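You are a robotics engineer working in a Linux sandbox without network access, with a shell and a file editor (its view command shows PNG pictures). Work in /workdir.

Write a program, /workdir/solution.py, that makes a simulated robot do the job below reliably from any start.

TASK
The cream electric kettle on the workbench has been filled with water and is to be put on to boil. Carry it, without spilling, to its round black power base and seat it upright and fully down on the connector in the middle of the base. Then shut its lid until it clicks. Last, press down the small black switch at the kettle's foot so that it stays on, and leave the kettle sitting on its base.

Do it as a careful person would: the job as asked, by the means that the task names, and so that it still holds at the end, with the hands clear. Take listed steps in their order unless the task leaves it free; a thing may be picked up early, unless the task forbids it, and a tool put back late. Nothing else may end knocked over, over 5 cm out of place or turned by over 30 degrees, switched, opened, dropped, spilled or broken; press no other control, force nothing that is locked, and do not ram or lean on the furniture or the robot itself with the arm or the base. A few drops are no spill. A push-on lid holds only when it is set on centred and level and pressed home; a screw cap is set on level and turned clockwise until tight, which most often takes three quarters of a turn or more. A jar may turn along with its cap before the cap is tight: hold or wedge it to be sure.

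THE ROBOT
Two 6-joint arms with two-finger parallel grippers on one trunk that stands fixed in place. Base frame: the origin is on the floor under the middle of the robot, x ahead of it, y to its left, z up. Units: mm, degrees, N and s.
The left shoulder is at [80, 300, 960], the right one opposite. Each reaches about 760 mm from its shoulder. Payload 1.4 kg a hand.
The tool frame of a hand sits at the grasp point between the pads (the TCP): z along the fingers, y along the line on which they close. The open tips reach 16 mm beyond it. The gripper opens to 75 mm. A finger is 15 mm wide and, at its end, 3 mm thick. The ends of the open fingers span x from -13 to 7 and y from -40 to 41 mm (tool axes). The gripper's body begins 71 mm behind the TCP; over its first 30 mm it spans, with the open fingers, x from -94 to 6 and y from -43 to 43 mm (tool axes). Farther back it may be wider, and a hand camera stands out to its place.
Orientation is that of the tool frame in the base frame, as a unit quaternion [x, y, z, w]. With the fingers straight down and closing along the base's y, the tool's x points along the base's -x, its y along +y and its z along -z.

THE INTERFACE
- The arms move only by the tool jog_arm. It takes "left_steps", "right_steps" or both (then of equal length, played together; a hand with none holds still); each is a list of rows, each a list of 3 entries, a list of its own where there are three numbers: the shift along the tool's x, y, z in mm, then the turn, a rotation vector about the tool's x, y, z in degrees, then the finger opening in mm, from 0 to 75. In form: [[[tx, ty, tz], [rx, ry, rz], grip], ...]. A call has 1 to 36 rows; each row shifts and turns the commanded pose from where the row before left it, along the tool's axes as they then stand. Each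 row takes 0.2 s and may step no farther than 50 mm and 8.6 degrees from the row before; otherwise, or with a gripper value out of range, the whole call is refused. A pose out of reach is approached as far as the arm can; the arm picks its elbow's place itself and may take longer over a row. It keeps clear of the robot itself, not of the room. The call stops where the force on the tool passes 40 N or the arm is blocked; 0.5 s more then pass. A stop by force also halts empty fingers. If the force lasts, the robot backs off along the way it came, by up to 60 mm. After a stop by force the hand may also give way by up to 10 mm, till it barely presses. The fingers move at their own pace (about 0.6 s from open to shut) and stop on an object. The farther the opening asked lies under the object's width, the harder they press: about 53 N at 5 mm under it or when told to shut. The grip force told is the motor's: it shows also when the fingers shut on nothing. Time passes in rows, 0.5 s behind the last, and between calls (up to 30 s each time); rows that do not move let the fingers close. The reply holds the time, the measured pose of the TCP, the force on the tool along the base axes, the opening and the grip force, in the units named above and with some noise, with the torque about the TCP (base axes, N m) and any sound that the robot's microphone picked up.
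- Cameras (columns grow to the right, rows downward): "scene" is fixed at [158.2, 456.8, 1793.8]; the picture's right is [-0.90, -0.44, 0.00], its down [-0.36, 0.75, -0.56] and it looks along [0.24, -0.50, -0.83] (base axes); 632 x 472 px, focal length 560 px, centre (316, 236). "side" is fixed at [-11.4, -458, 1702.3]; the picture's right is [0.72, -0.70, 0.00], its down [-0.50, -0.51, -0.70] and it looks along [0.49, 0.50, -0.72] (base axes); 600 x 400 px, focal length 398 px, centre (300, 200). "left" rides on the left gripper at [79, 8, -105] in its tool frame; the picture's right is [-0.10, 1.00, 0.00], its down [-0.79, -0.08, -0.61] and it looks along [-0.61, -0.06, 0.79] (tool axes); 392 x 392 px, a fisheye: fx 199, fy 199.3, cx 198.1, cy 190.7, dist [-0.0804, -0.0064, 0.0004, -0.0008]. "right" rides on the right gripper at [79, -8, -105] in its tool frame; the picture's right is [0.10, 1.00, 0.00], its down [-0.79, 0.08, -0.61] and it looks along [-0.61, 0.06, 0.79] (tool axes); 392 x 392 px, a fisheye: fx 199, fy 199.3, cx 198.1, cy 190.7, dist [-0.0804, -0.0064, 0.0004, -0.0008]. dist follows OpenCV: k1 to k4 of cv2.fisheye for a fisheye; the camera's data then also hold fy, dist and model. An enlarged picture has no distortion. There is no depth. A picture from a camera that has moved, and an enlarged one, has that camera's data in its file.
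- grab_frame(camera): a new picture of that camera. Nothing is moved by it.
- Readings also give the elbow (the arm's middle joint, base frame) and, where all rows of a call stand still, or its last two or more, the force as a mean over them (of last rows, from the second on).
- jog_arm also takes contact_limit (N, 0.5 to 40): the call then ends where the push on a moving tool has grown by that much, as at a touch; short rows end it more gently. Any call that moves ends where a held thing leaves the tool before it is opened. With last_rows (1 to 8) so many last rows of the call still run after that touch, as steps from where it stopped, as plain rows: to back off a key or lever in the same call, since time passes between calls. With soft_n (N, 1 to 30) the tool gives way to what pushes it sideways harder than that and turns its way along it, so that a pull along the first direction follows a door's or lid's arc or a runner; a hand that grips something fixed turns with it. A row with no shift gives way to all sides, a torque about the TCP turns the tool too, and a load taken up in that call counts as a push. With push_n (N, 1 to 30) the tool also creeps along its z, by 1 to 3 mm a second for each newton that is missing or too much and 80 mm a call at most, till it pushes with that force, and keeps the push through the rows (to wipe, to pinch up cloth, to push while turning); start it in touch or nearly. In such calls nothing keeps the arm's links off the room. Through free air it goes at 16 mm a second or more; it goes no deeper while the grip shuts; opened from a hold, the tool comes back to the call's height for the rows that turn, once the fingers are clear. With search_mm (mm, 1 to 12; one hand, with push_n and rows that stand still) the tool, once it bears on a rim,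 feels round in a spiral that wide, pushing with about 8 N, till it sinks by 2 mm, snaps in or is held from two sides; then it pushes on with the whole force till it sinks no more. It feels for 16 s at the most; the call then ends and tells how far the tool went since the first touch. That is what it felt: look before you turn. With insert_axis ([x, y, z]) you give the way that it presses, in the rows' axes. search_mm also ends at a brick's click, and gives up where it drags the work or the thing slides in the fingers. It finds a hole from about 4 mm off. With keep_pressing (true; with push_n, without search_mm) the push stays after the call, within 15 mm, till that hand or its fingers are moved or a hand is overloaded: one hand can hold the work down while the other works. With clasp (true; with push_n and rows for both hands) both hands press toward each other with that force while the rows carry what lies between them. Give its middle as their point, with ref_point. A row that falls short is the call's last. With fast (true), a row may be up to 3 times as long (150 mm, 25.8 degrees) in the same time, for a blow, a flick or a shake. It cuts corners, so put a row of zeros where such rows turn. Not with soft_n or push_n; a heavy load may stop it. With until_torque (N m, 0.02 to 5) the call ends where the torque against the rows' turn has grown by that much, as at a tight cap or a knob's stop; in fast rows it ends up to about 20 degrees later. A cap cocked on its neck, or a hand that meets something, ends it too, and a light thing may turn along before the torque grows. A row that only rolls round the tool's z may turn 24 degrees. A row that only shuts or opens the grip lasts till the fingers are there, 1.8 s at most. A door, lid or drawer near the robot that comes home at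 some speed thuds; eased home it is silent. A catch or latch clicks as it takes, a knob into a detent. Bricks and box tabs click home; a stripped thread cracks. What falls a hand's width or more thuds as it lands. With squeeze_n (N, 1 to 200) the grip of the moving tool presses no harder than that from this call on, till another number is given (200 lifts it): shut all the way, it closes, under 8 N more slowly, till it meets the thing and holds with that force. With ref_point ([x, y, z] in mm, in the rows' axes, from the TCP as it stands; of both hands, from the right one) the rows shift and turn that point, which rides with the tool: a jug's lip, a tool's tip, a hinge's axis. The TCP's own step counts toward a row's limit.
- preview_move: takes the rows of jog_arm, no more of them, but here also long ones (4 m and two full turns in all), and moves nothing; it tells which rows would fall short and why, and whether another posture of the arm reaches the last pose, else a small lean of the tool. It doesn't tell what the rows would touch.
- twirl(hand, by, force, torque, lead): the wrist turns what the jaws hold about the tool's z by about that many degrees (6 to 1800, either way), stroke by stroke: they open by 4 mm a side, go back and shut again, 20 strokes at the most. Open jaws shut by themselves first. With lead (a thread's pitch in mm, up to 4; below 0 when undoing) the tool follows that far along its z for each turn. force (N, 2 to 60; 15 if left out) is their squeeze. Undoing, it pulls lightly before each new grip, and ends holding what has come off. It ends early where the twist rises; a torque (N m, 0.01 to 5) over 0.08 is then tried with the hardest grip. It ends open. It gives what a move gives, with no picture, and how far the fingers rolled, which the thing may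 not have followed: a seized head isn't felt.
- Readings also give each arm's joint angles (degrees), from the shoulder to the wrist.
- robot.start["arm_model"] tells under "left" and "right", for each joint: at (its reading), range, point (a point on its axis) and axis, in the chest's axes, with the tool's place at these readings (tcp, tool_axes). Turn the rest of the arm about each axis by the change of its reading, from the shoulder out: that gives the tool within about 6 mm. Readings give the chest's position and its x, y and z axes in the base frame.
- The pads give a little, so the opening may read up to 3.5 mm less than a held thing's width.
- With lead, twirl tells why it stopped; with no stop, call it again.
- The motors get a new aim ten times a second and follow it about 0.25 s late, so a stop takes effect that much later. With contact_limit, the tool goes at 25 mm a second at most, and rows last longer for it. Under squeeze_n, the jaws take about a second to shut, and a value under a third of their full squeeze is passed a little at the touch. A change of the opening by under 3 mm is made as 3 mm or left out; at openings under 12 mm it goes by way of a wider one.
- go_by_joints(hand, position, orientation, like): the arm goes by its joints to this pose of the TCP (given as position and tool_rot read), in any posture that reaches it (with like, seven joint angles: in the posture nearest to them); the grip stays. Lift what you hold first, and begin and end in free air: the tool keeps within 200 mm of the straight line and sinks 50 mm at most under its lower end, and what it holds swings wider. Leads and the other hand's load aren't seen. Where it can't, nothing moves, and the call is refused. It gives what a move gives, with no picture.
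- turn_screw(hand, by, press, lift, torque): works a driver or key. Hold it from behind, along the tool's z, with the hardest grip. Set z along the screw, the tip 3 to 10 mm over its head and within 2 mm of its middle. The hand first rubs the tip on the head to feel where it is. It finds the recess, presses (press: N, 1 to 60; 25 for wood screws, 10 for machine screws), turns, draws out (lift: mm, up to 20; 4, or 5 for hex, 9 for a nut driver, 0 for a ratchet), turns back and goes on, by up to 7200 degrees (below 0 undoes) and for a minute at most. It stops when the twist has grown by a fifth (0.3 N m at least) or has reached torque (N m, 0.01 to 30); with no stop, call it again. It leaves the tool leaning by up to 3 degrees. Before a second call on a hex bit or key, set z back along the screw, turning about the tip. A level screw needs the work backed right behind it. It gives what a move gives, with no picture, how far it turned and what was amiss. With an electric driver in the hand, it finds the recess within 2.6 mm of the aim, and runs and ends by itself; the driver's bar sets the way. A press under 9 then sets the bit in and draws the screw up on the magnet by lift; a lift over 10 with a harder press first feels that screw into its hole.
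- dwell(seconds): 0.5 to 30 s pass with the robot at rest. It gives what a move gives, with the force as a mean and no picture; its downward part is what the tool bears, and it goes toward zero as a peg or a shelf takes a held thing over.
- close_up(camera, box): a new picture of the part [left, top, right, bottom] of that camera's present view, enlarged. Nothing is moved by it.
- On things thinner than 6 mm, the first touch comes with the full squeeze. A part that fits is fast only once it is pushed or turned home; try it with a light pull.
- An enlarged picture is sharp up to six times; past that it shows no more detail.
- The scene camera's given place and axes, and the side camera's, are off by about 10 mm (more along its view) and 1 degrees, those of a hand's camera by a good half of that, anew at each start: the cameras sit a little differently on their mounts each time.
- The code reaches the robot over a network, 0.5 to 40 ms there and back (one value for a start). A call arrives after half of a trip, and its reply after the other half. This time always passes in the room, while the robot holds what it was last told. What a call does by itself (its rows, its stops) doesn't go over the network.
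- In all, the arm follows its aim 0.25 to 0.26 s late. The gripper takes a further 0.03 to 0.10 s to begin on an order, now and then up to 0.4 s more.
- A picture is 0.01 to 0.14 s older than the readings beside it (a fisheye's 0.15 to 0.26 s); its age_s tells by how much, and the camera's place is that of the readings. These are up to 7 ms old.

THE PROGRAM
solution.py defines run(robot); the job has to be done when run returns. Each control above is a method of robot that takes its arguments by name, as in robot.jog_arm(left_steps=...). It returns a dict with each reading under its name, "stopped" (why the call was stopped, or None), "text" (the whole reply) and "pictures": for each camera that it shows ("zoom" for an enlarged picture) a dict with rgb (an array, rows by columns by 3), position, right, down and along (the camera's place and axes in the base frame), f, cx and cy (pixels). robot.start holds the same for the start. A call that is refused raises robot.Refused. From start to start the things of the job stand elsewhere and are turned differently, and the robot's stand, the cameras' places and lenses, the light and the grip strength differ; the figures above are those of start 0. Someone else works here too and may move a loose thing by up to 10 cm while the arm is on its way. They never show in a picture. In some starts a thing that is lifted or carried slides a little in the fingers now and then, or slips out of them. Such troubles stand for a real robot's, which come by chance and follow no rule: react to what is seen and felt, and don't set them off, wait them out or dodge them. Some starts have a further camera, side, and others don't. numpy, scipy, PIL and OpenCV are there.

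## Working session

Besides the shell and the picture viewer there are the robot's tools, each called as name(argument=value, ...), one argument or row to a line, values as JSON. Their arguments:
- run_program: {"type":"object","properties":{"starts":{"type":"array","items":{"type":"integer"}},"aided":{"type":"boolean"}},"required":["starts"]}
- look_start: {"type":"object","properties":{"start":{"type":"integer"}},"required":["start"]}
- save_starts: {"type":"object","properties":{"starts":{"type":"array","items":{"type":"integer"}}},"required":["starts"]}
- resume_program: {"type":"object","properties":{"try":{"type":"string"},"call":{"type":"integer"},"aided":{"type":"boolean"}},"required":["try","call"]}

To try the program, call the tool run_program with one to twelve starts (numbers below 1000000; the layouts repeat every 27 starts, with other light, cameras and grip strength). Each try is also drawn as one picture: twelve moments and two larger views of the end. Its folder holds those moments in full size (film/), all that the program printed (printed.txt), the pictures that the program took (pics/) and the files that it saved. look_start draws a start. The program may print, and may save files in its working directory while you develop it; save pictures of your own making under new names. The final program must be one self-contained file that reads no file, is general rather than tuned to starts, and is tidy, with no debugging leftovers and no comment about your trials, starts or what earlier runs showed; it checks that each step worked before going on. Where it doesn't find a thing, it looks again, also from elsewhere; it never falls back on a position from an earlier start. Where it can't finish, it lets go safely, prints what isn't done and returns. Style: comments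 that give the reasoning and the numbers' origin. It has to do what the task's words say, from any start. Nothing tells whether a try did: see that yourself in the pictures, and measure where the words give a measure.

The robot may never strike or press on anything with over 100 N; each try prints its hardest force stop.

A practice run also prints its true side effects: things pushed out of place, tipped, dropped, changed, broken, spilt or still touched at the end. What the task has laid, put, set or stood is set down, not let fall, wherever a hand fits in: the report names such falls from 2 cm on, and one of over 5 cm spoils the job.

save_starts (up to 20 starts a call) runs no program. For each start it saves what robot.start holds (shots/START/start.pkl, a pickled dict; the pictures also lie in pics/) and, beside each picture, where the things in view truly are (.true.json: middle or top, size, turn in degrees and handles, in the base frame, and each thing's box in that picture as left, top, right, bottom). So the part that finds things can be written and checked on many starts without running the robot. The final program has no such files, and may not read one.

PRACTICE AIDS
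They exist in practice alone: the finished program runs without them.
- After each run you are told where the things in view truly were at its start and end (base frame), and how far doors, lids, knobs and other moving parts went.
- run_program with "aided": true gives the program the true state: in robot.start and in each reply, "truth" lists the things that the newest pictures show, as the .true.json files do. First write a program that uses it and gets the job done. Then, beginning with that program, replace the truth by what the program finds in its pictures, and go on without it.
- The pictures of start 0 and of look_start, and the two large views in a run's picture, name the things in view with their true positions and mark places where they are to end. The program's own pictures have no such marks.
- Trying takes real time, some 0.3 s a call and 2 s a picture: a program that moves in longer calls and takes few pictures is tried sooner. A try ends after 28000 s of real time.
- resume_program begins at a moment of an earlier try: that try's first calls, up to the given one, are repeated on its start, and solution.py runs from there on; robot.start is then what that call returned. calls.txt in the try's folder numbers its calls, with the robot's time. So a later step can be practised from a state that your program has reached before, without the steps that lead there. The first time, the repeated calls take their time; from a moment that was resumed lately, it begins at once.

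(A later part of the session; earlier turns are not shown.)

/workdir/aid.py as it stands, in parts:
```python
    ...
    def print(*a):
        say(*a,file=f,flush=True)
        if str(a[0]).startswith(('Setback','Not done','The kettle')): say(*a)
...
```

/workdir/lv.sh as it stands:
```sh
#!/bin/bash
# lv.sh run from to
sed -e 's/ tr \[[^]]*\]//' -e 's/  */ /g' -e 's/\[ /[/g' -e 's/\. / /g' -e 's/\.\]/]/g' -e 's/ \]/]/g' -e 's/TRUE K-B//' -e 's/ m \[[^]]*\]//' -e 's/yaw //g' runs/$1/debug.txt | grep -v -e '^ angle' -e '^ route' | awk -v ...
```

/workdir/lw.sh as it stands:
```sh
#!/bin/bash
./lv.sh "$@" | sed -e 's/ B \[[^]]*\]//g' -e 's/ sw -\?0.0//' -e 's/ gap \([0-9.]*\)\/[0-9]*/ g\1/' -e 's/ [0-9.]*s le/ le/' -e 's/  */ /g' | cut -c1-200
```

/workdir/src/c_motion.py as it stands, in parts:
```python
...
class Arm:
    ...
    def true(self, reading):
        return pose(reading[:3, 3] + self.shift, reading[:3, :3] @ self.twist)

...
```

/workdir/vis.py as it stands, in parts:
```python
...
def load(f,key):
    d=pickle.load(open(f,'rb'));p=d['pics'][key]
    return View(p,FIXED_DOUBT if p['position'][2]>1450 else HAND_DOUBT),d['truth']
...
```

```bash
cd /workdir && python3 summ.py 025; ./lw.sh 025_start12 7 62 | cut -c1-185
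```

```text
025_start2     looks 23 searches 0 setb 0 seen xy<1.7 z 12.1..14.3 tilt<0.5 | true end [-0.8  0.7 15.9] maxtilt 1 maxz 44 Bmoved 0 clicks -13,-7  OK
025_start3     looks 22 searches 0 setb 0 seen xy<2.7 z 12.4..14.4 tilt<0.5 | true end [ 0.9  0.2 15.9] maxtilt 2 maxz 38 Bmoved 0 clicks -17,-9  OK
025_start7     looks 38 searches 4 setb 1 seen xy<1.7 z 11.8..14.0 tilt<0.3 | true end [-2.5 -1.5 16.3] maxtilt 18 maxz 39 Bmoved 2 clicks -9,-9  OK
025_start8     looks 41 searches 1 setb 0 seen xy<3.7 z 13.8..15.6 tilt<1.3 | true end [-1.4 -0.5 16.4] maxtilt 2 maxz 40 Bmoved 0 clicks -13,-9  OK
025_start12    looks 105 searches 31 setb 11 | true end [-147.4  272.    47.4] maxtilt 37 maxz 48 Bmoved 0 clicks   Not done: seating the kettle on its base, shutting the lid, switching the kettle on
025_start17    looks 39 searches 0 setb 0 seen xy<14.1 z 12.1..20.8 tilt<5.7 | true end [-1.4 -0.5 16.3] maxtilt 15 maxz 40 Bmoved 1 clicks -7,-9  OK
025_start23    looks 25 searches 0 setb 0 seen xy<2.1 z 13.4..17.8 tilt<0.9 | true end [-1.7 -0.3 15.8] maxtilt 3 maxz 42 Bmoved 0 clicks -7,-9  OK
025_start24    looks 49 searches 2 setb 2 seen xy<2.4 z 12.5..14.5 tilt<0.7 | true end [-0.7  0.4 16.3] maxtilt 15 maxz 36 Bmoved 0 clicks -9,-7  OK
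025_start25    looks 37 searches 0 setb 0 seen xy<1.7 z 12.9..14.3 tilt<0.6 | true end [-0.9  0.5 16.5] maxtilt 2 maxz 42 Bmoved 0 clicks -7,-9  OK
7 mount right 0.74 [74.8 -6.7 -101.8]
8 search [(13.7, [466.0, 104.0]), (13.9, [426.0, 96.0]), (13.9, [434.0, 88.0]), (13.9, [426.0, 64.0])]
9 search [(8.6, [602.0, -216.0]), (8.6, [578.0, -200.0]), (8.7, [578.0, -232.0]), (8.6, [594.0, -216.0]), (4.2, [674.0, -240.0])]
10 L1 le:.60/.47 ri:.62/.65 sc:.54/.64 si:.48/.61 K-B [-156.6 292.1 -1.5] -30 ax [0 0] l [-3 -2 7] [1.9 -2.4 -0.9] | [-156.1 293.5 0.4] -30 ax [0.2 -0.2] lid 81.9
11 PLAN takes [-1 -1 29.4 -1] puts [[8.0, -175.0], [-1.0, -175.0], [-1.0, -175.0], [17.0, 150.0]] -> 7.1 right A [435 69 866] -75
12 23.4 l p [332 280 1175] e [2.1 -0.3 -5.1] [-0.5 1.1 -0.1] W 0 F 1.6 g75.0 | [-156.1 293.5 0.4] -30 ax [0.2 -0.2] lid 81.9
13 27.8 r p [499 -125 1054] e [-0.2 0.4 -4] [-0.2 0.5 -0.3] W 0 F 2.1 g52.0 | [-156.1 293.5 0.4] -30 ax [0.2 -0.2] lid 81.9
14 L2 le:.61 ri:.64 sc:.55 si:.48 K-B [-157 291.8 -1.5] -30 ax [0.1 -0.1] r [5 1 -4] [0.5 1 -2.8] | [-156.1 293.5 0.4] -30 ax [0.2 -0.2] lid 81.9
15 30.6 r p [510 -48 992] e [-0.2 -0.4 -1.1] [0.2 0.1 -0.4] W 0 F 2.7 g52.0 | [-156.1 293.5 0.4] -30 ax [0.2 -0.2] lid 81.9
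16 L3 le:.59 ri:.57 sc:.54 si:.48 K-B [-156.8 291.9 -1.4] -30 ax [0.1 -0.1] r [5 -0 -5] [0.6 1.1 -2.8] | [-156.1 293.5 0.4] -30 ax [0.2 -0.2] lid 81.9
17 32.9 r p [518 -35 981] e [-0.6 -0.8 -0.7] [0 0.4 0.3] W 0 F 1.2 g52.0 | [-156.1 293.5 0.4] -30 ax [0.2 -0.2] lid 81.9
18 L4 le:.59 ri:.58 sc:.56 si:.49 K-B [-156.7 292.1 -1.4] -30 ax [0.1 -0.1] r [5 -2 -5] [0.4 1.4 -2.9] | [-156.1 293.5 0.4] -30 ax [0.2 -0.2] lid 81.9
19 35.2 r p [524 -25 982] e [0.4 0.9 0.7] [-0 -0.5 -0] W 0 F 0.8 g52.0 | [-156.1 293.5 0.4] -30 ax [0.2 -0.2] lid 81.9
20 37.1 r p [545 10 980] e [1 -0.6 2.2] [0.3 -0.4 0.2] W 0 F 0.3 g52.0 | [-156.1 293.5 0.4] -30 ax [0.2 -0.2] lid 81.9
21 L5 le:.59 ri:.64 sc:.61 si:.50 K-B [-156.8 292.1 -1.3] -30 ax [0.2 -0.1] r [5 -1 -5] [0.5 2 -3.4] | [-156.1 293.5 0.4] -30 ax [0.2 -0.2] lid 81.9
22 39.3 r p [549 21 978] e [-0.4 1.6 0.6] [0 0.1 0.1] W 0 F 0.6 g52.0 | [-156.1 293.5 0.4] -30 ax [0.2 -0.2] lid 81.9
23 40.3 r p [549 20 979] e [-0.6 0.3 1.1] [0.2 0.2 0.4] W 0 F 0.0 g52.0 | [-156.1 293.5 0.4] -30 ax [0.2 -0.2] lid 81.9
24 L6 le:.59 ri:.63 sc:.60 si:.49 K-B [-156.6 291.8 -1.3] -30 ax [0.1 -0.1] r [4 1 -6] [0.4 2.2 -3.3] | [-156.1 293.5 0.4] -30 ax [0.2 -0.2] lid 81.9
25 42.3 r p [547 22 978] e [-0.3 0.4 0.2] [-0 0 0] W 0 F -0.9 g52.0 | [-156.1 293.5 0.4] -30 ax [0.2 -0.2] lid 81.9
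26 43.8 r p [549 21 978] e [1.2 -0.8 0.2] [-0.4 -0.8 -0.4] W 0 F -0.5 g20.6 | [-156.5 293.5 0.3] -30 ax [-0 -0.2] lid 81.9
27 L7 le:.58/.42 ri:.59/- sc:.60/.52 si:.48/.52 K-B [-157.5 292.1 -2.4] -30 ax [0.3 -0.1] r [5 1 -7] [0.5 2.3 -3.3] | [-156.5 293.5 0.3] -30 ax [-0 -0.2] lid 81.9
28 48.0 r p [550 21 982] e [0.1 0.3 5.1] [0.8 0 -0.1] W 14 F -13.2 g20.6 | [-157.7 293.5 1.3] -30 ax [0.6 -0.2] lid 81.9
29 50.1 r p [549 21 1011] e [-0.3 -0.4 -2] [0.6 1.4 -0.4] W 14 F -17.5 g20.6 | [-159.8 292.6 30.8] -31 ax [1.7 0.3] lid 81.9
30 L8 le:.56/- ri:.59/- sc:.63/.53 si:.50/.54 K-B [-159.9 290.2 28] -31 ax [1.8 0.2] r [5 -0 -13] [0.5 3.1 -3.5] | [-159.8 292.6 30.8] -31 ax [1.7 0.3] lid 81.9
31 53.9 r p [523 -17 1014] e [-0.5 -1.2 0.7] [0.4 -0.2 -0.5] W 14 F -14.9 g20.6 | [-158.8 290.6 34.6] -51 ax [-0.7 0.4] lid 81.9
32 L9 le:.54/- ri:.57/- sc:.59/.57 si:.50/.61 K-B [-159.2 288.1 34.2] -50 ax [-0.2 0.1] r [5 -1 -13] [0.3 3.1 -3.5] | [-158.8 290.6 34.6] -51 ax [-0.7 0.4] lid 81.9
33 57.2 r p [502 -35 1015] e [0.5 0.9 2.3] [0 -0.3 0.4] W 14 F -15.6 g20.6 | [-157.7 289.4 33.5] -64 ax [-1.1 1.2] lid 81.9
34 L10 le:.55/- ri:.60/- sc:.59/.60 si:.50/.65 K-B [-157.9 287.7 33] -64 ax [-0.8 0.7] r [4 -1 -13] [0.3 3.2 -4.5] | [-157.7 289.4 33.5] -64 ax [-1.1 1.2] lid 81.9
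35 61.0 r p [482 -45 1017] e [-0.3 0.2 3.9] [0.4 -0.6 0.1] W 14 F -14.1 g20.6 | [-155.8 291.8 36.7] -75 ax [-1.4 0.8] lid 81.9
36 L11 le:.53/- ri:.58/- sc:.56/.60 si:.45/.59 K-B [-155.4 289.5 35] -75 ax [-1.1 0.7] r [3 -2 -13] [0.3 2.9 -5.6] | [-155.8 291.8 36.7] -75 ax [-1.4 0.8] lid 81.9
37 65.7 r p [484 -46 978] e [0.3 1.1 3.1] [0.1 -0.3 0.3] W 14 F -8.1 g20.6 | [-156.5 294.4 1.3] -75 ax [-0.3 -0.1] lid 81.8
38 68.7 r p [483 -47 971] e [-0.6 -0.1 -4] [-0.7 0.8 0.1] W 0 F -0.1 g20.6 | [-156.4 293.8 0.4] -75 ax [-0.1 -0.2] lid 81.8
39 70.0 r p [483 -47 972] e [-0.4 0.1 -2.6] [-0.6 0.5 0] W 0 F 0.6 g51.7 | [-156 293.9 0.5] -75 ax [-0.1 -0.3] lid 82.0
40 72.5 r p [422 -64 976] e [-2 -0.3 -0.7] [0.1 0.1 -0.2] W 0 F -2.2 g51.7 | [-156 293.9 0.5] -75 ax [-0.1 -0.3] lid 82.0
41 L12 le:.56/- ri:.63/.63 sc:.64/.61 si:.56/.62 K-B [-155.7 291.8 -0] -75 ax [0.3 -0.6] r [5 -5 -5] [0.2 1.1 -4.6] | [-156 293.9 0.5] -75 ax [-0.1 -0.3] lid 82.0
42 PLAN takes [12.2 -1 18.1 -1] puts [[9.0, -175.0], [-1.0, -175.0], [-1.0, -175.0], [17.0, 150.0]] -> 9.1 left A [591 -223 883] -175
43 80.0 r p [309 -331 1122] e [-1.8 0.1 3.7] [-0.4 -0.7 0] W 0 F -3.2 g51.7 | [-156 293.9 0.5] -75 ax [-0.1 -0.3] lid 82.0
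44 88.4 l p [392 -103 1081] e [-15.6 -34.9 88] [-18.1 -8.8 -1.5] W 0 F 16.6 g51.0 | [-147.5 272 47.7] -80 ax [-2.4 -37.2] lid 82.0
45 L13 le:- ri:- sc:- si:- K-B [-155.7 291.8 -0] -75 ax [0.3 -0.6] l [-1 -2 9] [1.8 -2.4 -1.2] | [-147.5 272 47.7] -80 ax [-2.4 -37.2] lid 82.0
46 search [(0.3, [458.0, -8.0]), (0.2, [410.0, 32.0])]
47 L14 le:- ri:- sc:- si:- K-B [-154.3 255.8 33.3] -76 ax [10 -20] l [-1 -2 9] [1.8 -2.4 -1.2] | [-147.5 272 47.7] -80 ax [-2.4 -37.2] lid 82.0
48 L15 le:- ri:- sc:- si:- K-B [-157.5 272.6 -14.7] -106 ax [-7 11.4] l [-1 -2 9] [1.8 -2.4 -1.2] | [-147.5 272 47.7] -80 ax [-2.4 -37.2] lid 82.0
49 Setback: the kettle was lost from view
50 110.8 l p [298 290 1188] e [-31.7 9.9 7.8] [-2.1 6.3 -0.6] W 0 F 2.8 g52.0 | [-147.4 272 47.4] -80 ax [-2.8 -37.2] lid 82.0
51 112.8 l p [318 282 1138] e [-12.4 1.6 -42] [-2.8 12.2 -0.6] W 0 F 1.6 g52.0 | [-147.4 272 47.4] -80 ax [-2.8 -37.2] lid 82.0
52 116.1 r p [332 -280 1177] e [1.7 0.2 -3.1] [0.2 0.2 -0] W 0 F -2.8 g51.7 | [-147.4 272 47.4] -80 ax [-2.8 -37.2] lid 82.0
53 L16 le:-/- ri:-/.64 sc:-/.57 si:-/.35 K-B [-154.1 290.4 0] -75 ax [0.3 -0.6] l [-1 -2 9] [1.8 -2.4 -1.2] | [-147.4 272 47.4] -80 ax [-2.8 -37.2] lid 82.0
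54 search []
55 L17 le:- ri:- sc:- si:- K-B [-174.5 237.7 20.1] -76 ax [10 -20] l [-1 -2 9] [1.8 -2.4 -1.2] | [-147.4 272 47.4] -80 ax [-2.8 -37.2] lid 82.0
56 L18 le:- ri:- sc:- si:- K-B [-166.2 242.8 24.5] -92 ax [7.2 -21.2] l [-1 -2 9] [1.8 -2.4 -1.2] | [-147.4 272 47.4] -80 ax [-2.8 -37.2] lid 82.0
57 135.2 l p [289 200 1164] e [-1 0.3 3.9] [-0.7 -1 0.2] W 0 F 0.3 g52.0 | [-147.4 272 47.4] -80 ax [-2.8 -37.2] lid 82.0
58 139.8 r p [291 -200 1160] e [0.9 0.1 0.1] [-0 0.2 0.1] W 0 F 5.4 g51.7 | [-147.4 272 47.4] -80 ax [-2.8 -37.2] lid 82.0
59 L19 le:-/- ri:-/.62 sc:-/.56 si:-/- K-B [-154.9 291.5 -0] -75 ax [0.3 -0.6] l [-1 -2 9] [1.8 -2.4 -1.2] | [-147.4 272 47.4] -80 ax [-2.8 -37.2] lid 82.0
60 search []
61 L20 le:- ri:- sc:- si:- K-B [-163.7 252 25.6] -92 ax [7.2 -21.2] l [-1 -2 9] [1.8 -2.4 -1.2] | [-147.4 272 47.4] -80 ax [-2.8 -37.2] lid 82.0
62 L21 le:- ri:- sc:- si:- K-B [-151.5 274 83.9] -72 ax [-18.9 -19.8] l [-1 -2 9] [1.8 -2.4 -1.2] | [-147.4 272 47.4] -80 ax [-2.8 -37.2] lid 82.0
```

View /workdir/runs/025_start12/film.png

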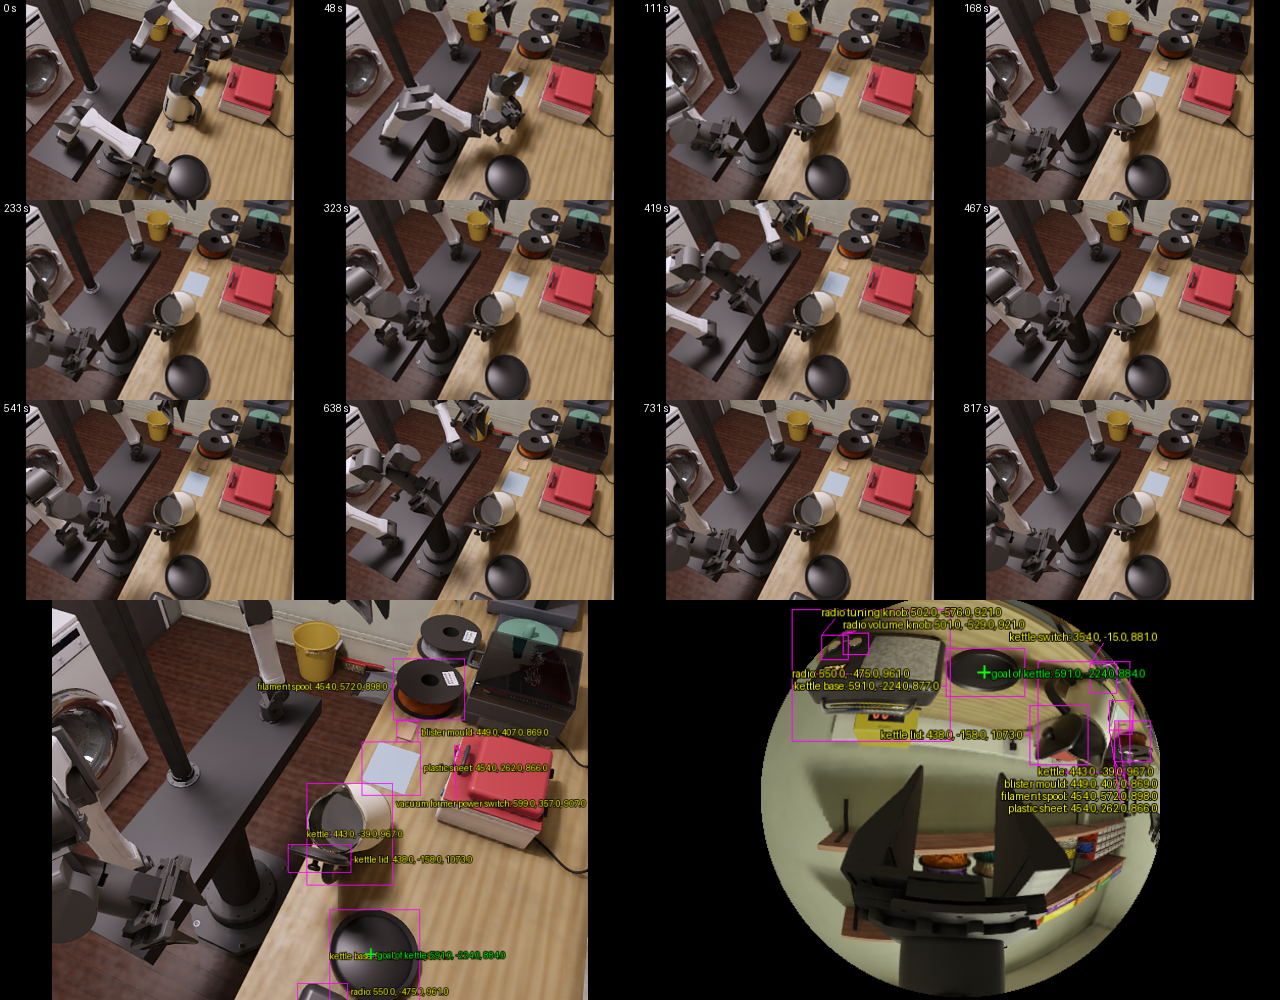

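```bash
cd /workdir && grep -n route runs/025_start12/debug.txt | head -8; grep -h route runs/02[0-5]*/debug.txt | awk '{print int($4/3)*3}' | sort -n | uniq -c; grep -H route runs/0[12][0-9]*/debug.txt | awk '$5>8' | head -30; ls -d runs/*start12
```

```text
14:  route left 2 -72.8
16:  route right 2 -14.8
21:  route right 2 0.0
26:  route right 2 0.9
71:  route right 3 1.5
73:  route left 4 61.2
80:  route left 4 1.8
83:  route right 2 -47.5
      4 -90
     10 -87
      8 -84
     11 -81
     10 -78
      9 -75
      3 -72
      5 -69
      8 -66
      2 -63
      2 -60
      3 -57
      7 -54
      5 -51
     17 -48
     16 -45
      6 -42
      1 -39
      1 -36
      2 -33
      1 -27
      9 -24
      3 -21
      4 -18
      9 -15
     20 -12
      7 -9
      6 -6
      5 -3
    156 0
     34 3
      1 6
      1 15
      1 60
runs/016_start1/debug.txt:  route left 3 12.4
runs/025_start12/debug.txt:  route left 4 61.2
runs/025_start25/debug.txt:  route left 3 8.1
runs/025_start8/debug.txt:  route left 3 17.0
runs/016_start12
runs/025_start12
```

```bash
cd /workdir && python3 - <<'E'
import json,glob
T={}
for f in glob.glob('shots/12/pics/*.true.json'):
    j=json.load(open(f))
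    for t in (j if isinstance(j,list) else j.get('things',j)):
        if 'centre' in t: T[t['name']]=t
for n,t in T.items(): print(n,{k:v for k,v in t.items() if k not in('name','box')})
E
./lw.sh 025_start24 27 75 | cut -c1-170
```

```text
kettle {'centre': [462.0, 53.0, 963.0], 'size': [219.0, 156.0, 196.0], 'yaw': -30.0, 'tilt': 0, 'foot_top_z': [865.0, 1061.0], 'handles': [[543.0, 6.0, 978.0]]}
kettle lid {'centre': [481.0, 43.0, 1121.0], 'handles': [[499.0, 32.0, 1141.0]], 'moves': 'turns', 'axis': [0.5, 0.86, 0.0], 'pivot': [488.0, 38.0, 1064.0], 'now': 81.9, 'shut_open': [0.0, 82.0]}
kettle switch {'centre': [434.0, -42.0, 887.0], 'handles': [[434.0, -47.0, 891.0]], 'moves': 'turns', 'axis': [1.0, 0.0, 0.0], 'pivot': [434.0, -3.0, 887.0], 'now': -0.0, 'shut_open': [0.0, 14.0]}
plastic sheet {'centre': [454.0, 262.0, 866.0], 'size': [150.0, 120.0, 2.0], 'yaw': -88.0, 'tilt': 0, 'foot_top_z': [865.0, 867.0]}
blister mould {'centre': [449.0, 407.0, 869.0], 'size': [70.0, 44.0, 7.0], 'yaw': -88.0, 'tilt': 0, 'foot_top_z': [865.0, 872.0]}
kettle base {'centre': [591.0, -224.0, 877.0], 'size': [179.0, 179.0, 23.0], 'yaw': 171.0, 'tilt': 0, 'foot_top_z': [865.0, 888.0]}
vacuum former power switch {'centre': [599.0, 357.0, 907.0], 'handles': [[592.0, 356.0, 914.0]], 'moves': 'turns', 'axis': [-0.03, 1.0, 0.0], 'pivot': [601.0, 357.0, 907.0], 'now': -12.0, 'shut_open': [-12.0, 12.0]}
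tea drawer {'centre': [558.0, -345.0, 730.0], 'handles': [[362.0, -352.0, 743.0]], 'moves': 'slides', 'axis': [-1.0, -0.03, 0.0], 'now': 0.0, 'shut_open': [0.0, 330.0]}
vacuum former vacuum key {'centre': [605.0, 207.0, 907.0], 'handles': [[601.0, 207.0, 907.0]], 'moves': 'slides', 'axis': [1.0, 0.03, 0.0], 'now': -0.0, 'shut_open': [0.0, 3.0]}
radio {'centre': [550.0, -475.0, 961.0], 'size': [260.0, 86.0, 192.0], 'yaw': -88.0, 'tilt': 0, 'foot_top_z': [865.0, 1057.0], 'handles': [[550.0, -475.0, 1049.0]]}
scenery drawer {'centre': [540.0, 185.0, 730.0], 'handles': [[345.0, 178.0, 743.0]], 'moves': 'slides', 'axis': [-1.0, -0.03, 0.0], 'now': 0.0, 'shut_open': [0.0, 330.0]}
radio volume knob {'centre': [501.0, -529.0, 921.0], 'handles': [[499.0, -529.0, 921.0]], 'moves': 'turns', 'axis': [1.0, 0.03, 0.0], 'pivot': [509.0, -529.0, 921.0], 'now': 0.0, 'shut_open': [0.0, 270.0]}
filament spool {'centre': [454.0, 572.0, 898.0], 'size': [200.0, 200.0, 65.0], 'yaw': 122.0, 'tilt': 0, 'foot_top_z': [865.0, 930.0]}
radio tuning knob {'centre': [502.0, -576.0, 921.0], 'handles': [[501.0, -576.0, 921.0]], 'moves': 'turns', 'axis': [1.0, 0.03, 0.0], 'pivot': [511.0, -576.0, 921.0], 'now': 0.0, 'shut_open': [0.0, 270.0]}
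vacuum former {'centre': [714.0, 270.0, 911.0], 'size': [240.0, 220.0, 92.0], 'yaw': -88.0, 'tilt': 0, 'foot_top_z': [865.0, 957.0]}
27 49.8 l p [625 2 980] e [0.6 -0 8.4] [0.4 -1 -0.3] W 14 F -15.4 g20.8 | [-24.9 280.3 0.3] -98 ax [-0.3 -0] lid 81.8
28 51.8 l p [625 -0 1001] e [-0.1 -3.1 -4.2] [1.3 0.2 -1.2] W 14 F -17.0 g20.8 | [-28.3 279 21.3] -98 ax [1.8 -0.8] lid 81.8
29 L8 le:.54/.57 ri:.58/.60 sc:.58/.52 si:.60/.69 K-B [-29.2 280.5 20.1] -98 ax [1.6 -0.9] l [18 3 -32] [1.6 6.5 5.5] | [-28.3 279 21.3] -98 ax [1.8 -0.8] lid 81.8
30 54.6 l p [620 -2 1001] e [-1.2 -3.2 -4.5] [0.8 0.5 -1] W 14 F -16.6 g20.8 | [-27.1 278.5 30.5] -99 ax [0.6 -0.4] lid 81.8
31 L9 le:.55/.55 ri:.47/.60 sc:.58/.45 si:.60/.69 K-B [-28.2 279.8 28.8] -99 ax [0.6 -0.6] l [19 4 -33] [1.6 6.5 5.1] | [-27.1 278.5 30.5] -99 ax [0.6 -0.4] lid 81.8
32 58.5 l p [580 -25 1024] e [-0.3 4.2 18] [-0.6 -2.4 0.5] W 14 F -12.4 g22.1 | [-19 220.3 19.3] -140 ax [13.9 -4.5] lid 2.8
33 L10 le:-/.57 ri:-/.59 sc:-/.38 si:-/.63 K-B [-20.9 243.4 51.9] -119 ax [-2.4 0.6] l [20 4 -32] [2.1 7.4 3.1] | [-19 220.3 19.3] -140 ax [13.9 -4.5] lid 2.8
34 search [(0.2, [658.0, 56.0])]
35 L11 le:.48 ri:.57 sc:.57 si:.58 K-B [-19.2 219.9 18.1] -140 ax [13.8 -4.1] l [17 4 -33] [2.1 7.4 3.1] | [-19 220.3 19.3] -140 ax [13.9 -4.5] lid 2.8
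36 Setback: the kettle has slid in the fingers
37 L12 le:.47/.55 ri:.56/.56 sc:.57/.67 si:.59/.64 K-B [-19.9 221 17.9] -140 ax [13.7 -4] l [17 5 -32] [2 7.3 3.1] | [-19 220.3 19.3] -140 ax [13.9 -4.5] lid 2.8
38 74.7 l p [579 -24 1024] e [0.8 1.3 2] [-0.1 -0.1 0.1] W 14 F -11.8 g22.1 | [-19 219.2 19.2] -140 ax [14 -4.5] lid 2.8
39 77.6 l p [577 -25 1015] e [-1.1 -0.5 -7.4] [-0.3 1.6 -0.3] W 0 F -2.4 g22.1 | [-19.6 218.4 19.3] -141 ax [14 -5] lid 2.8
40 L13 le:.49/.55 ri:.56/.55 sc:.57/.66 si:.57/.64 K-B [-19.7 218.8 17.3] -141 ax [13.5 -4.2] l [17 4 -25] [1.6 6 3.6] | [-19.6 218.4 19.3] -141 ax [14 -5] lid 2.8
41 79.9 l p [577 -27 1022] e [-1.6 -1.2 -8.1] [-0.2 1.7 -0.3] W 0 F 0.0 g22.4 | [-20.3 217.6 18.3] -141 ax [13.9 -4.7] lid 2.8
42 84.5 l p [538 -31 990] e [-6.8 -14.2 -4] [1.2 -0.4 -3.6] W 0 F -0.6 g22.6 | [-28.1 207.7 0.3] -135 ax [-0.2 0] lid 2.8
43 L14 le:.53/.61 ri:.61/.55 sc:.57/.58 si:.57/.66 K-B [-28.4 208.6 -0.8] -135 ax [-0.5 0.2] l [17 3 -24] [1.7 6.4 3.6] | [-28.1 207.7 0.3] -135 ax [-0.2 0] lid 2.8
44 87.0 l p [545 -21 992] e [-0.5 -3.1 -3.4] [0.6 -0.1 -0.9] W 0 F -1.2 g51.5 | [-28.1 207.7 0.3] -135 ax [-0.2 0] lid 2.8
45 89.5 l p [490 11 992] e [-1.3 0.7 -2.4] [0.2 0.3 0.1] W 0 F -0.3 g51.5 | [-28.4 207.8 0.2] -136 ax [-0 -0.2] lid 2.8
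46 95.2 l p [325 281 1185] e [-4.9 1.3 4.5] [0.4 -0.8 0.1] W 0 F -2.6 g51.5 | [-28.4 207.8 0.2] -136 ax [-0 -0.2] lid 2.8
47 98.5 r p [333 -281 1179] e [3.2 -0.7 -1.4] [0 0.3 -0.1] W 0 F -3.7 g74.9 | [-28.4 207.8 0.2] -136 ax [-0 -0.2] lid 2.8
48 L15 le:.54/.65 ri:.63/.57 sc:.63/.60 si:.55/.69 K-B [-28.6 208.2 -1.7] -136 ax [-0.4 0.4] l [7 1 -12] [3.7 2.9 -1] | [-28.4 207.8 0.2] -136 ax [-0 -0.2] lid 2.8
49 PLAN takes [21.8 -1 -1 -1] puts [[17.0, -175.0], [-1.0, -175.0], [-1.0, -175.0], [19.0, 150.0]] -> 17.2 left A [653 -154 876] -175
50 103.3 r p [380 -280 1111] e [-1.2 0.4 0.1] [-0.1 -0.2 0.2] W 0 F 2.6 g74.9 | [-28.4 207.8 0.2] -136 ax [-0 -0.2] lid 2.8
51 107.9 l p [417 40 1048] e [-2.2 -4.1 -3.9] [-0.2 0.8 -0.4] W 0 F 1.8 g51.5 | [-28.4 207.8 0.2] -136 ax [-0 -0.2] lid 2.8
52 L16 le:.52 ri:.63 sc:.62 si:.55 K-B [-29.6 207 -1.7] -136 ax [-0.3 0.4] l [16 3 -21] [0.8 5.7 1] | [-28.4 207.8 0.2] -136 ax [-0 -0.2] lid 2.8
53 111.5 l p [490 13 987] e [-1 1.1 0.3] [0.3 -0.2 0.1] W 0 F -0.1 g51.5 | [-28.4 207.8 0.2] -136 ax [-0 -0.2] lid 2.8
54 L17 le:.53 ri:.61 sc:.61 si:.52 K-B [-29.6 206.9 -1.8] -136 ax [-0.3 0.4] l [17 2 -23] [1 5.5 1.1] | [-28.4 207.8 0.2] -136 ax [-0 -0.2] lid 2.8
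55 114.1 l p [501 1 977] e [0.1 0.7 1.6] [-0 -0.2 0] W 0 F 1.4 g51.5 | [-28.4 207.8 0.2] -136 ax [-0 -0.2] lid 2.8
56 L18 le:.52 ri:.62 sc:.61 si:.52 K-B [-29.5 206.4 -1.9] -135 ax [-0.3 0.4] l [18 4 -23] [0.7 5.3 1] | [-28.4 207.8 0.2] -136 ax [-0 -0.2] lid 2.8
57 116.4 l p [509 -7 975] e [0.2 -0.6 0.5] [0.1 -0.3 0.2] W 0 F 0.3 g51.5 | [-28.4 207.8 0.2] -136 ax [-0 -0.2] lid 2.8
58 118.3 l p [537 -36 972] e [-0.3 0.5 -0.1] [-0.4 -0.1 -0.1] W 0 F 0.2 g51.5 | [-28.4 207.8 0.2] -136 ax [-0 -0.2] lid 2.8
59 L19 le:.58 ri:.59 sc:.59 si:.56 K-B [-29.2 206.2 -2] -135 ax [-0.3 0.5] l [18 6 -22] [1.2 5.6 1.2] | [-28.4 207.8 0.2] -136 ax [-0 -0.2] lid 2.8
60 120.4 l p [545 -44 971] e [-0.3 -0.1 -0.1] [-0.1 0.2 -0.4] W 0 F 0.8 g51.5 | [-28.4 207.8 0.2] -136 ax [-0 -0.2] lid 2.8
61 L20 le:.58 ri:.55 sc:.58 si:.55 K-B [-29 206.2 -2] -135 ax [-0.3 0.5] l [19 6 -23] [1.2 5.8 1.3] | [-28.4 207.8 0.2] -136 ax [-0 -0.2] lid 2.8
62 122.4 l p [545 -44 971] e [0.2 -0.3 0.6] [-0 -0.1 0] W 0 F -0.5 g51.5 | [-28.4 207.8 0.2] -136 ax [-0 -0.2] lid 2.8
63 123.9 l p [546 -44 971] e [0.4 -0.2 0.7] [-0.5 0.4 0.1] W 0 F 0.9 g20.8 | [-28.1 207.4 0.5] -136 ax [-0.4 0.1] lid 2.8
64 L21 le:.51/.63 ri:.58/.54 sc:.59/.60 si:.56/.66 K-B [-28.8 208.5 -1.3] -136 ax [-0.4 0.2] l [18 8 -23] [1.2 6 1.6] | [-28.1 207.4 0.5] -136 ax [-0.4 0.1] lid 2.8
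65 128.1 l p [546 -42 979] e [1.2 0.9 8.2] [0.3 -1.7 -0.2] W 14 F -11.4 g20.8 | [-28.1 206.9 0.5] -136 ax [-0.3 -0.1] lid 2.8
66 130.0 l p [548 -43 1022] e [1.8 0.2 16.3] [0.5 -2.6 0.5] W 14 F -13.3 g21.6 | [-25.3 190.3 19.4] -156 ax [9.7 -9.8] lid 2.9
67 L22 le:-/- ri:-/.48 sc:-/.53 si:-/.50 K-B [-22.5 208.5 53.8] -135 ax [-2.6 -0.5] l [18 8 -23] [1.2 6 1.6] | [-25.3 190.3 19.4] -156 ax [9.7 -9.8] lid 2.9
68 search [(0.4, [610.0, -424.0]), (0.3, [674.0, -8.0]), (0.6, [650.0, 16.0]), (0.1, [778.0, -440.0]), (0.2, [634.0, -376.0])]
69 L23 le:.53 ri:.58 sc:.59 si:.56 K-B [-25.8 189.7 17.9] -156 ax [9.5 -9.4] l [17 7 -32] [1.3 6.8 0.1] | [-25.3 190.3 19.4] -156 ax [9.7 -9.8] lid 2.9
70 Setback: the kettle has slid in the fingers
71 L24 le:.53/.50 ri:.58/.49 sc:.59/.60 si:.55/.65 K-B [-25.6 191.2 17.2] -156 ax [9.6 -9.4] l [18 7 -33] [1.3 6.9 0.1] | [-25.3 190.3 19.4] -156 ax [9.7 -9.8] lid 2.9
72 148.7 l p [547 -44 1014] e [0.1 -1.2 3.9] [-0.4 -0.8 -0.1] W 14 F -10.0 g21.6 | [-23.1 188.2 22.1] -156 ax [9.1 -9.8] lid 2.8
73 151.6 l p [546 -44 1001] e [-1.8 -1 -8.2] [-0.2 1.7 -0.2] W 0 F -1.5 g21.3 | [-26 189.3 18.3] -157 ax [9.8 -10.4] lid 2.8
74 L25 le:.54/.52 ri:.56/.49 sc:.58/.64 si:.56/.64 K-B [-25.6 189.7 16.4] -157 ax [9.3 -9.7] l [18 7 -24] [1.4 6 1.3] | [-26 189.3 18.3] -157 ax [9.8 -10.4] lid 2.8
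75 154.0 l p [545 -45 1009] e [-2.4 -1.3 -9.3] [0 2 -0.3] W 0 F -0.7 g21.6 | [-26.4 187.8 17.4] -156 ax [9.1 -9.5] lid 2.8
```

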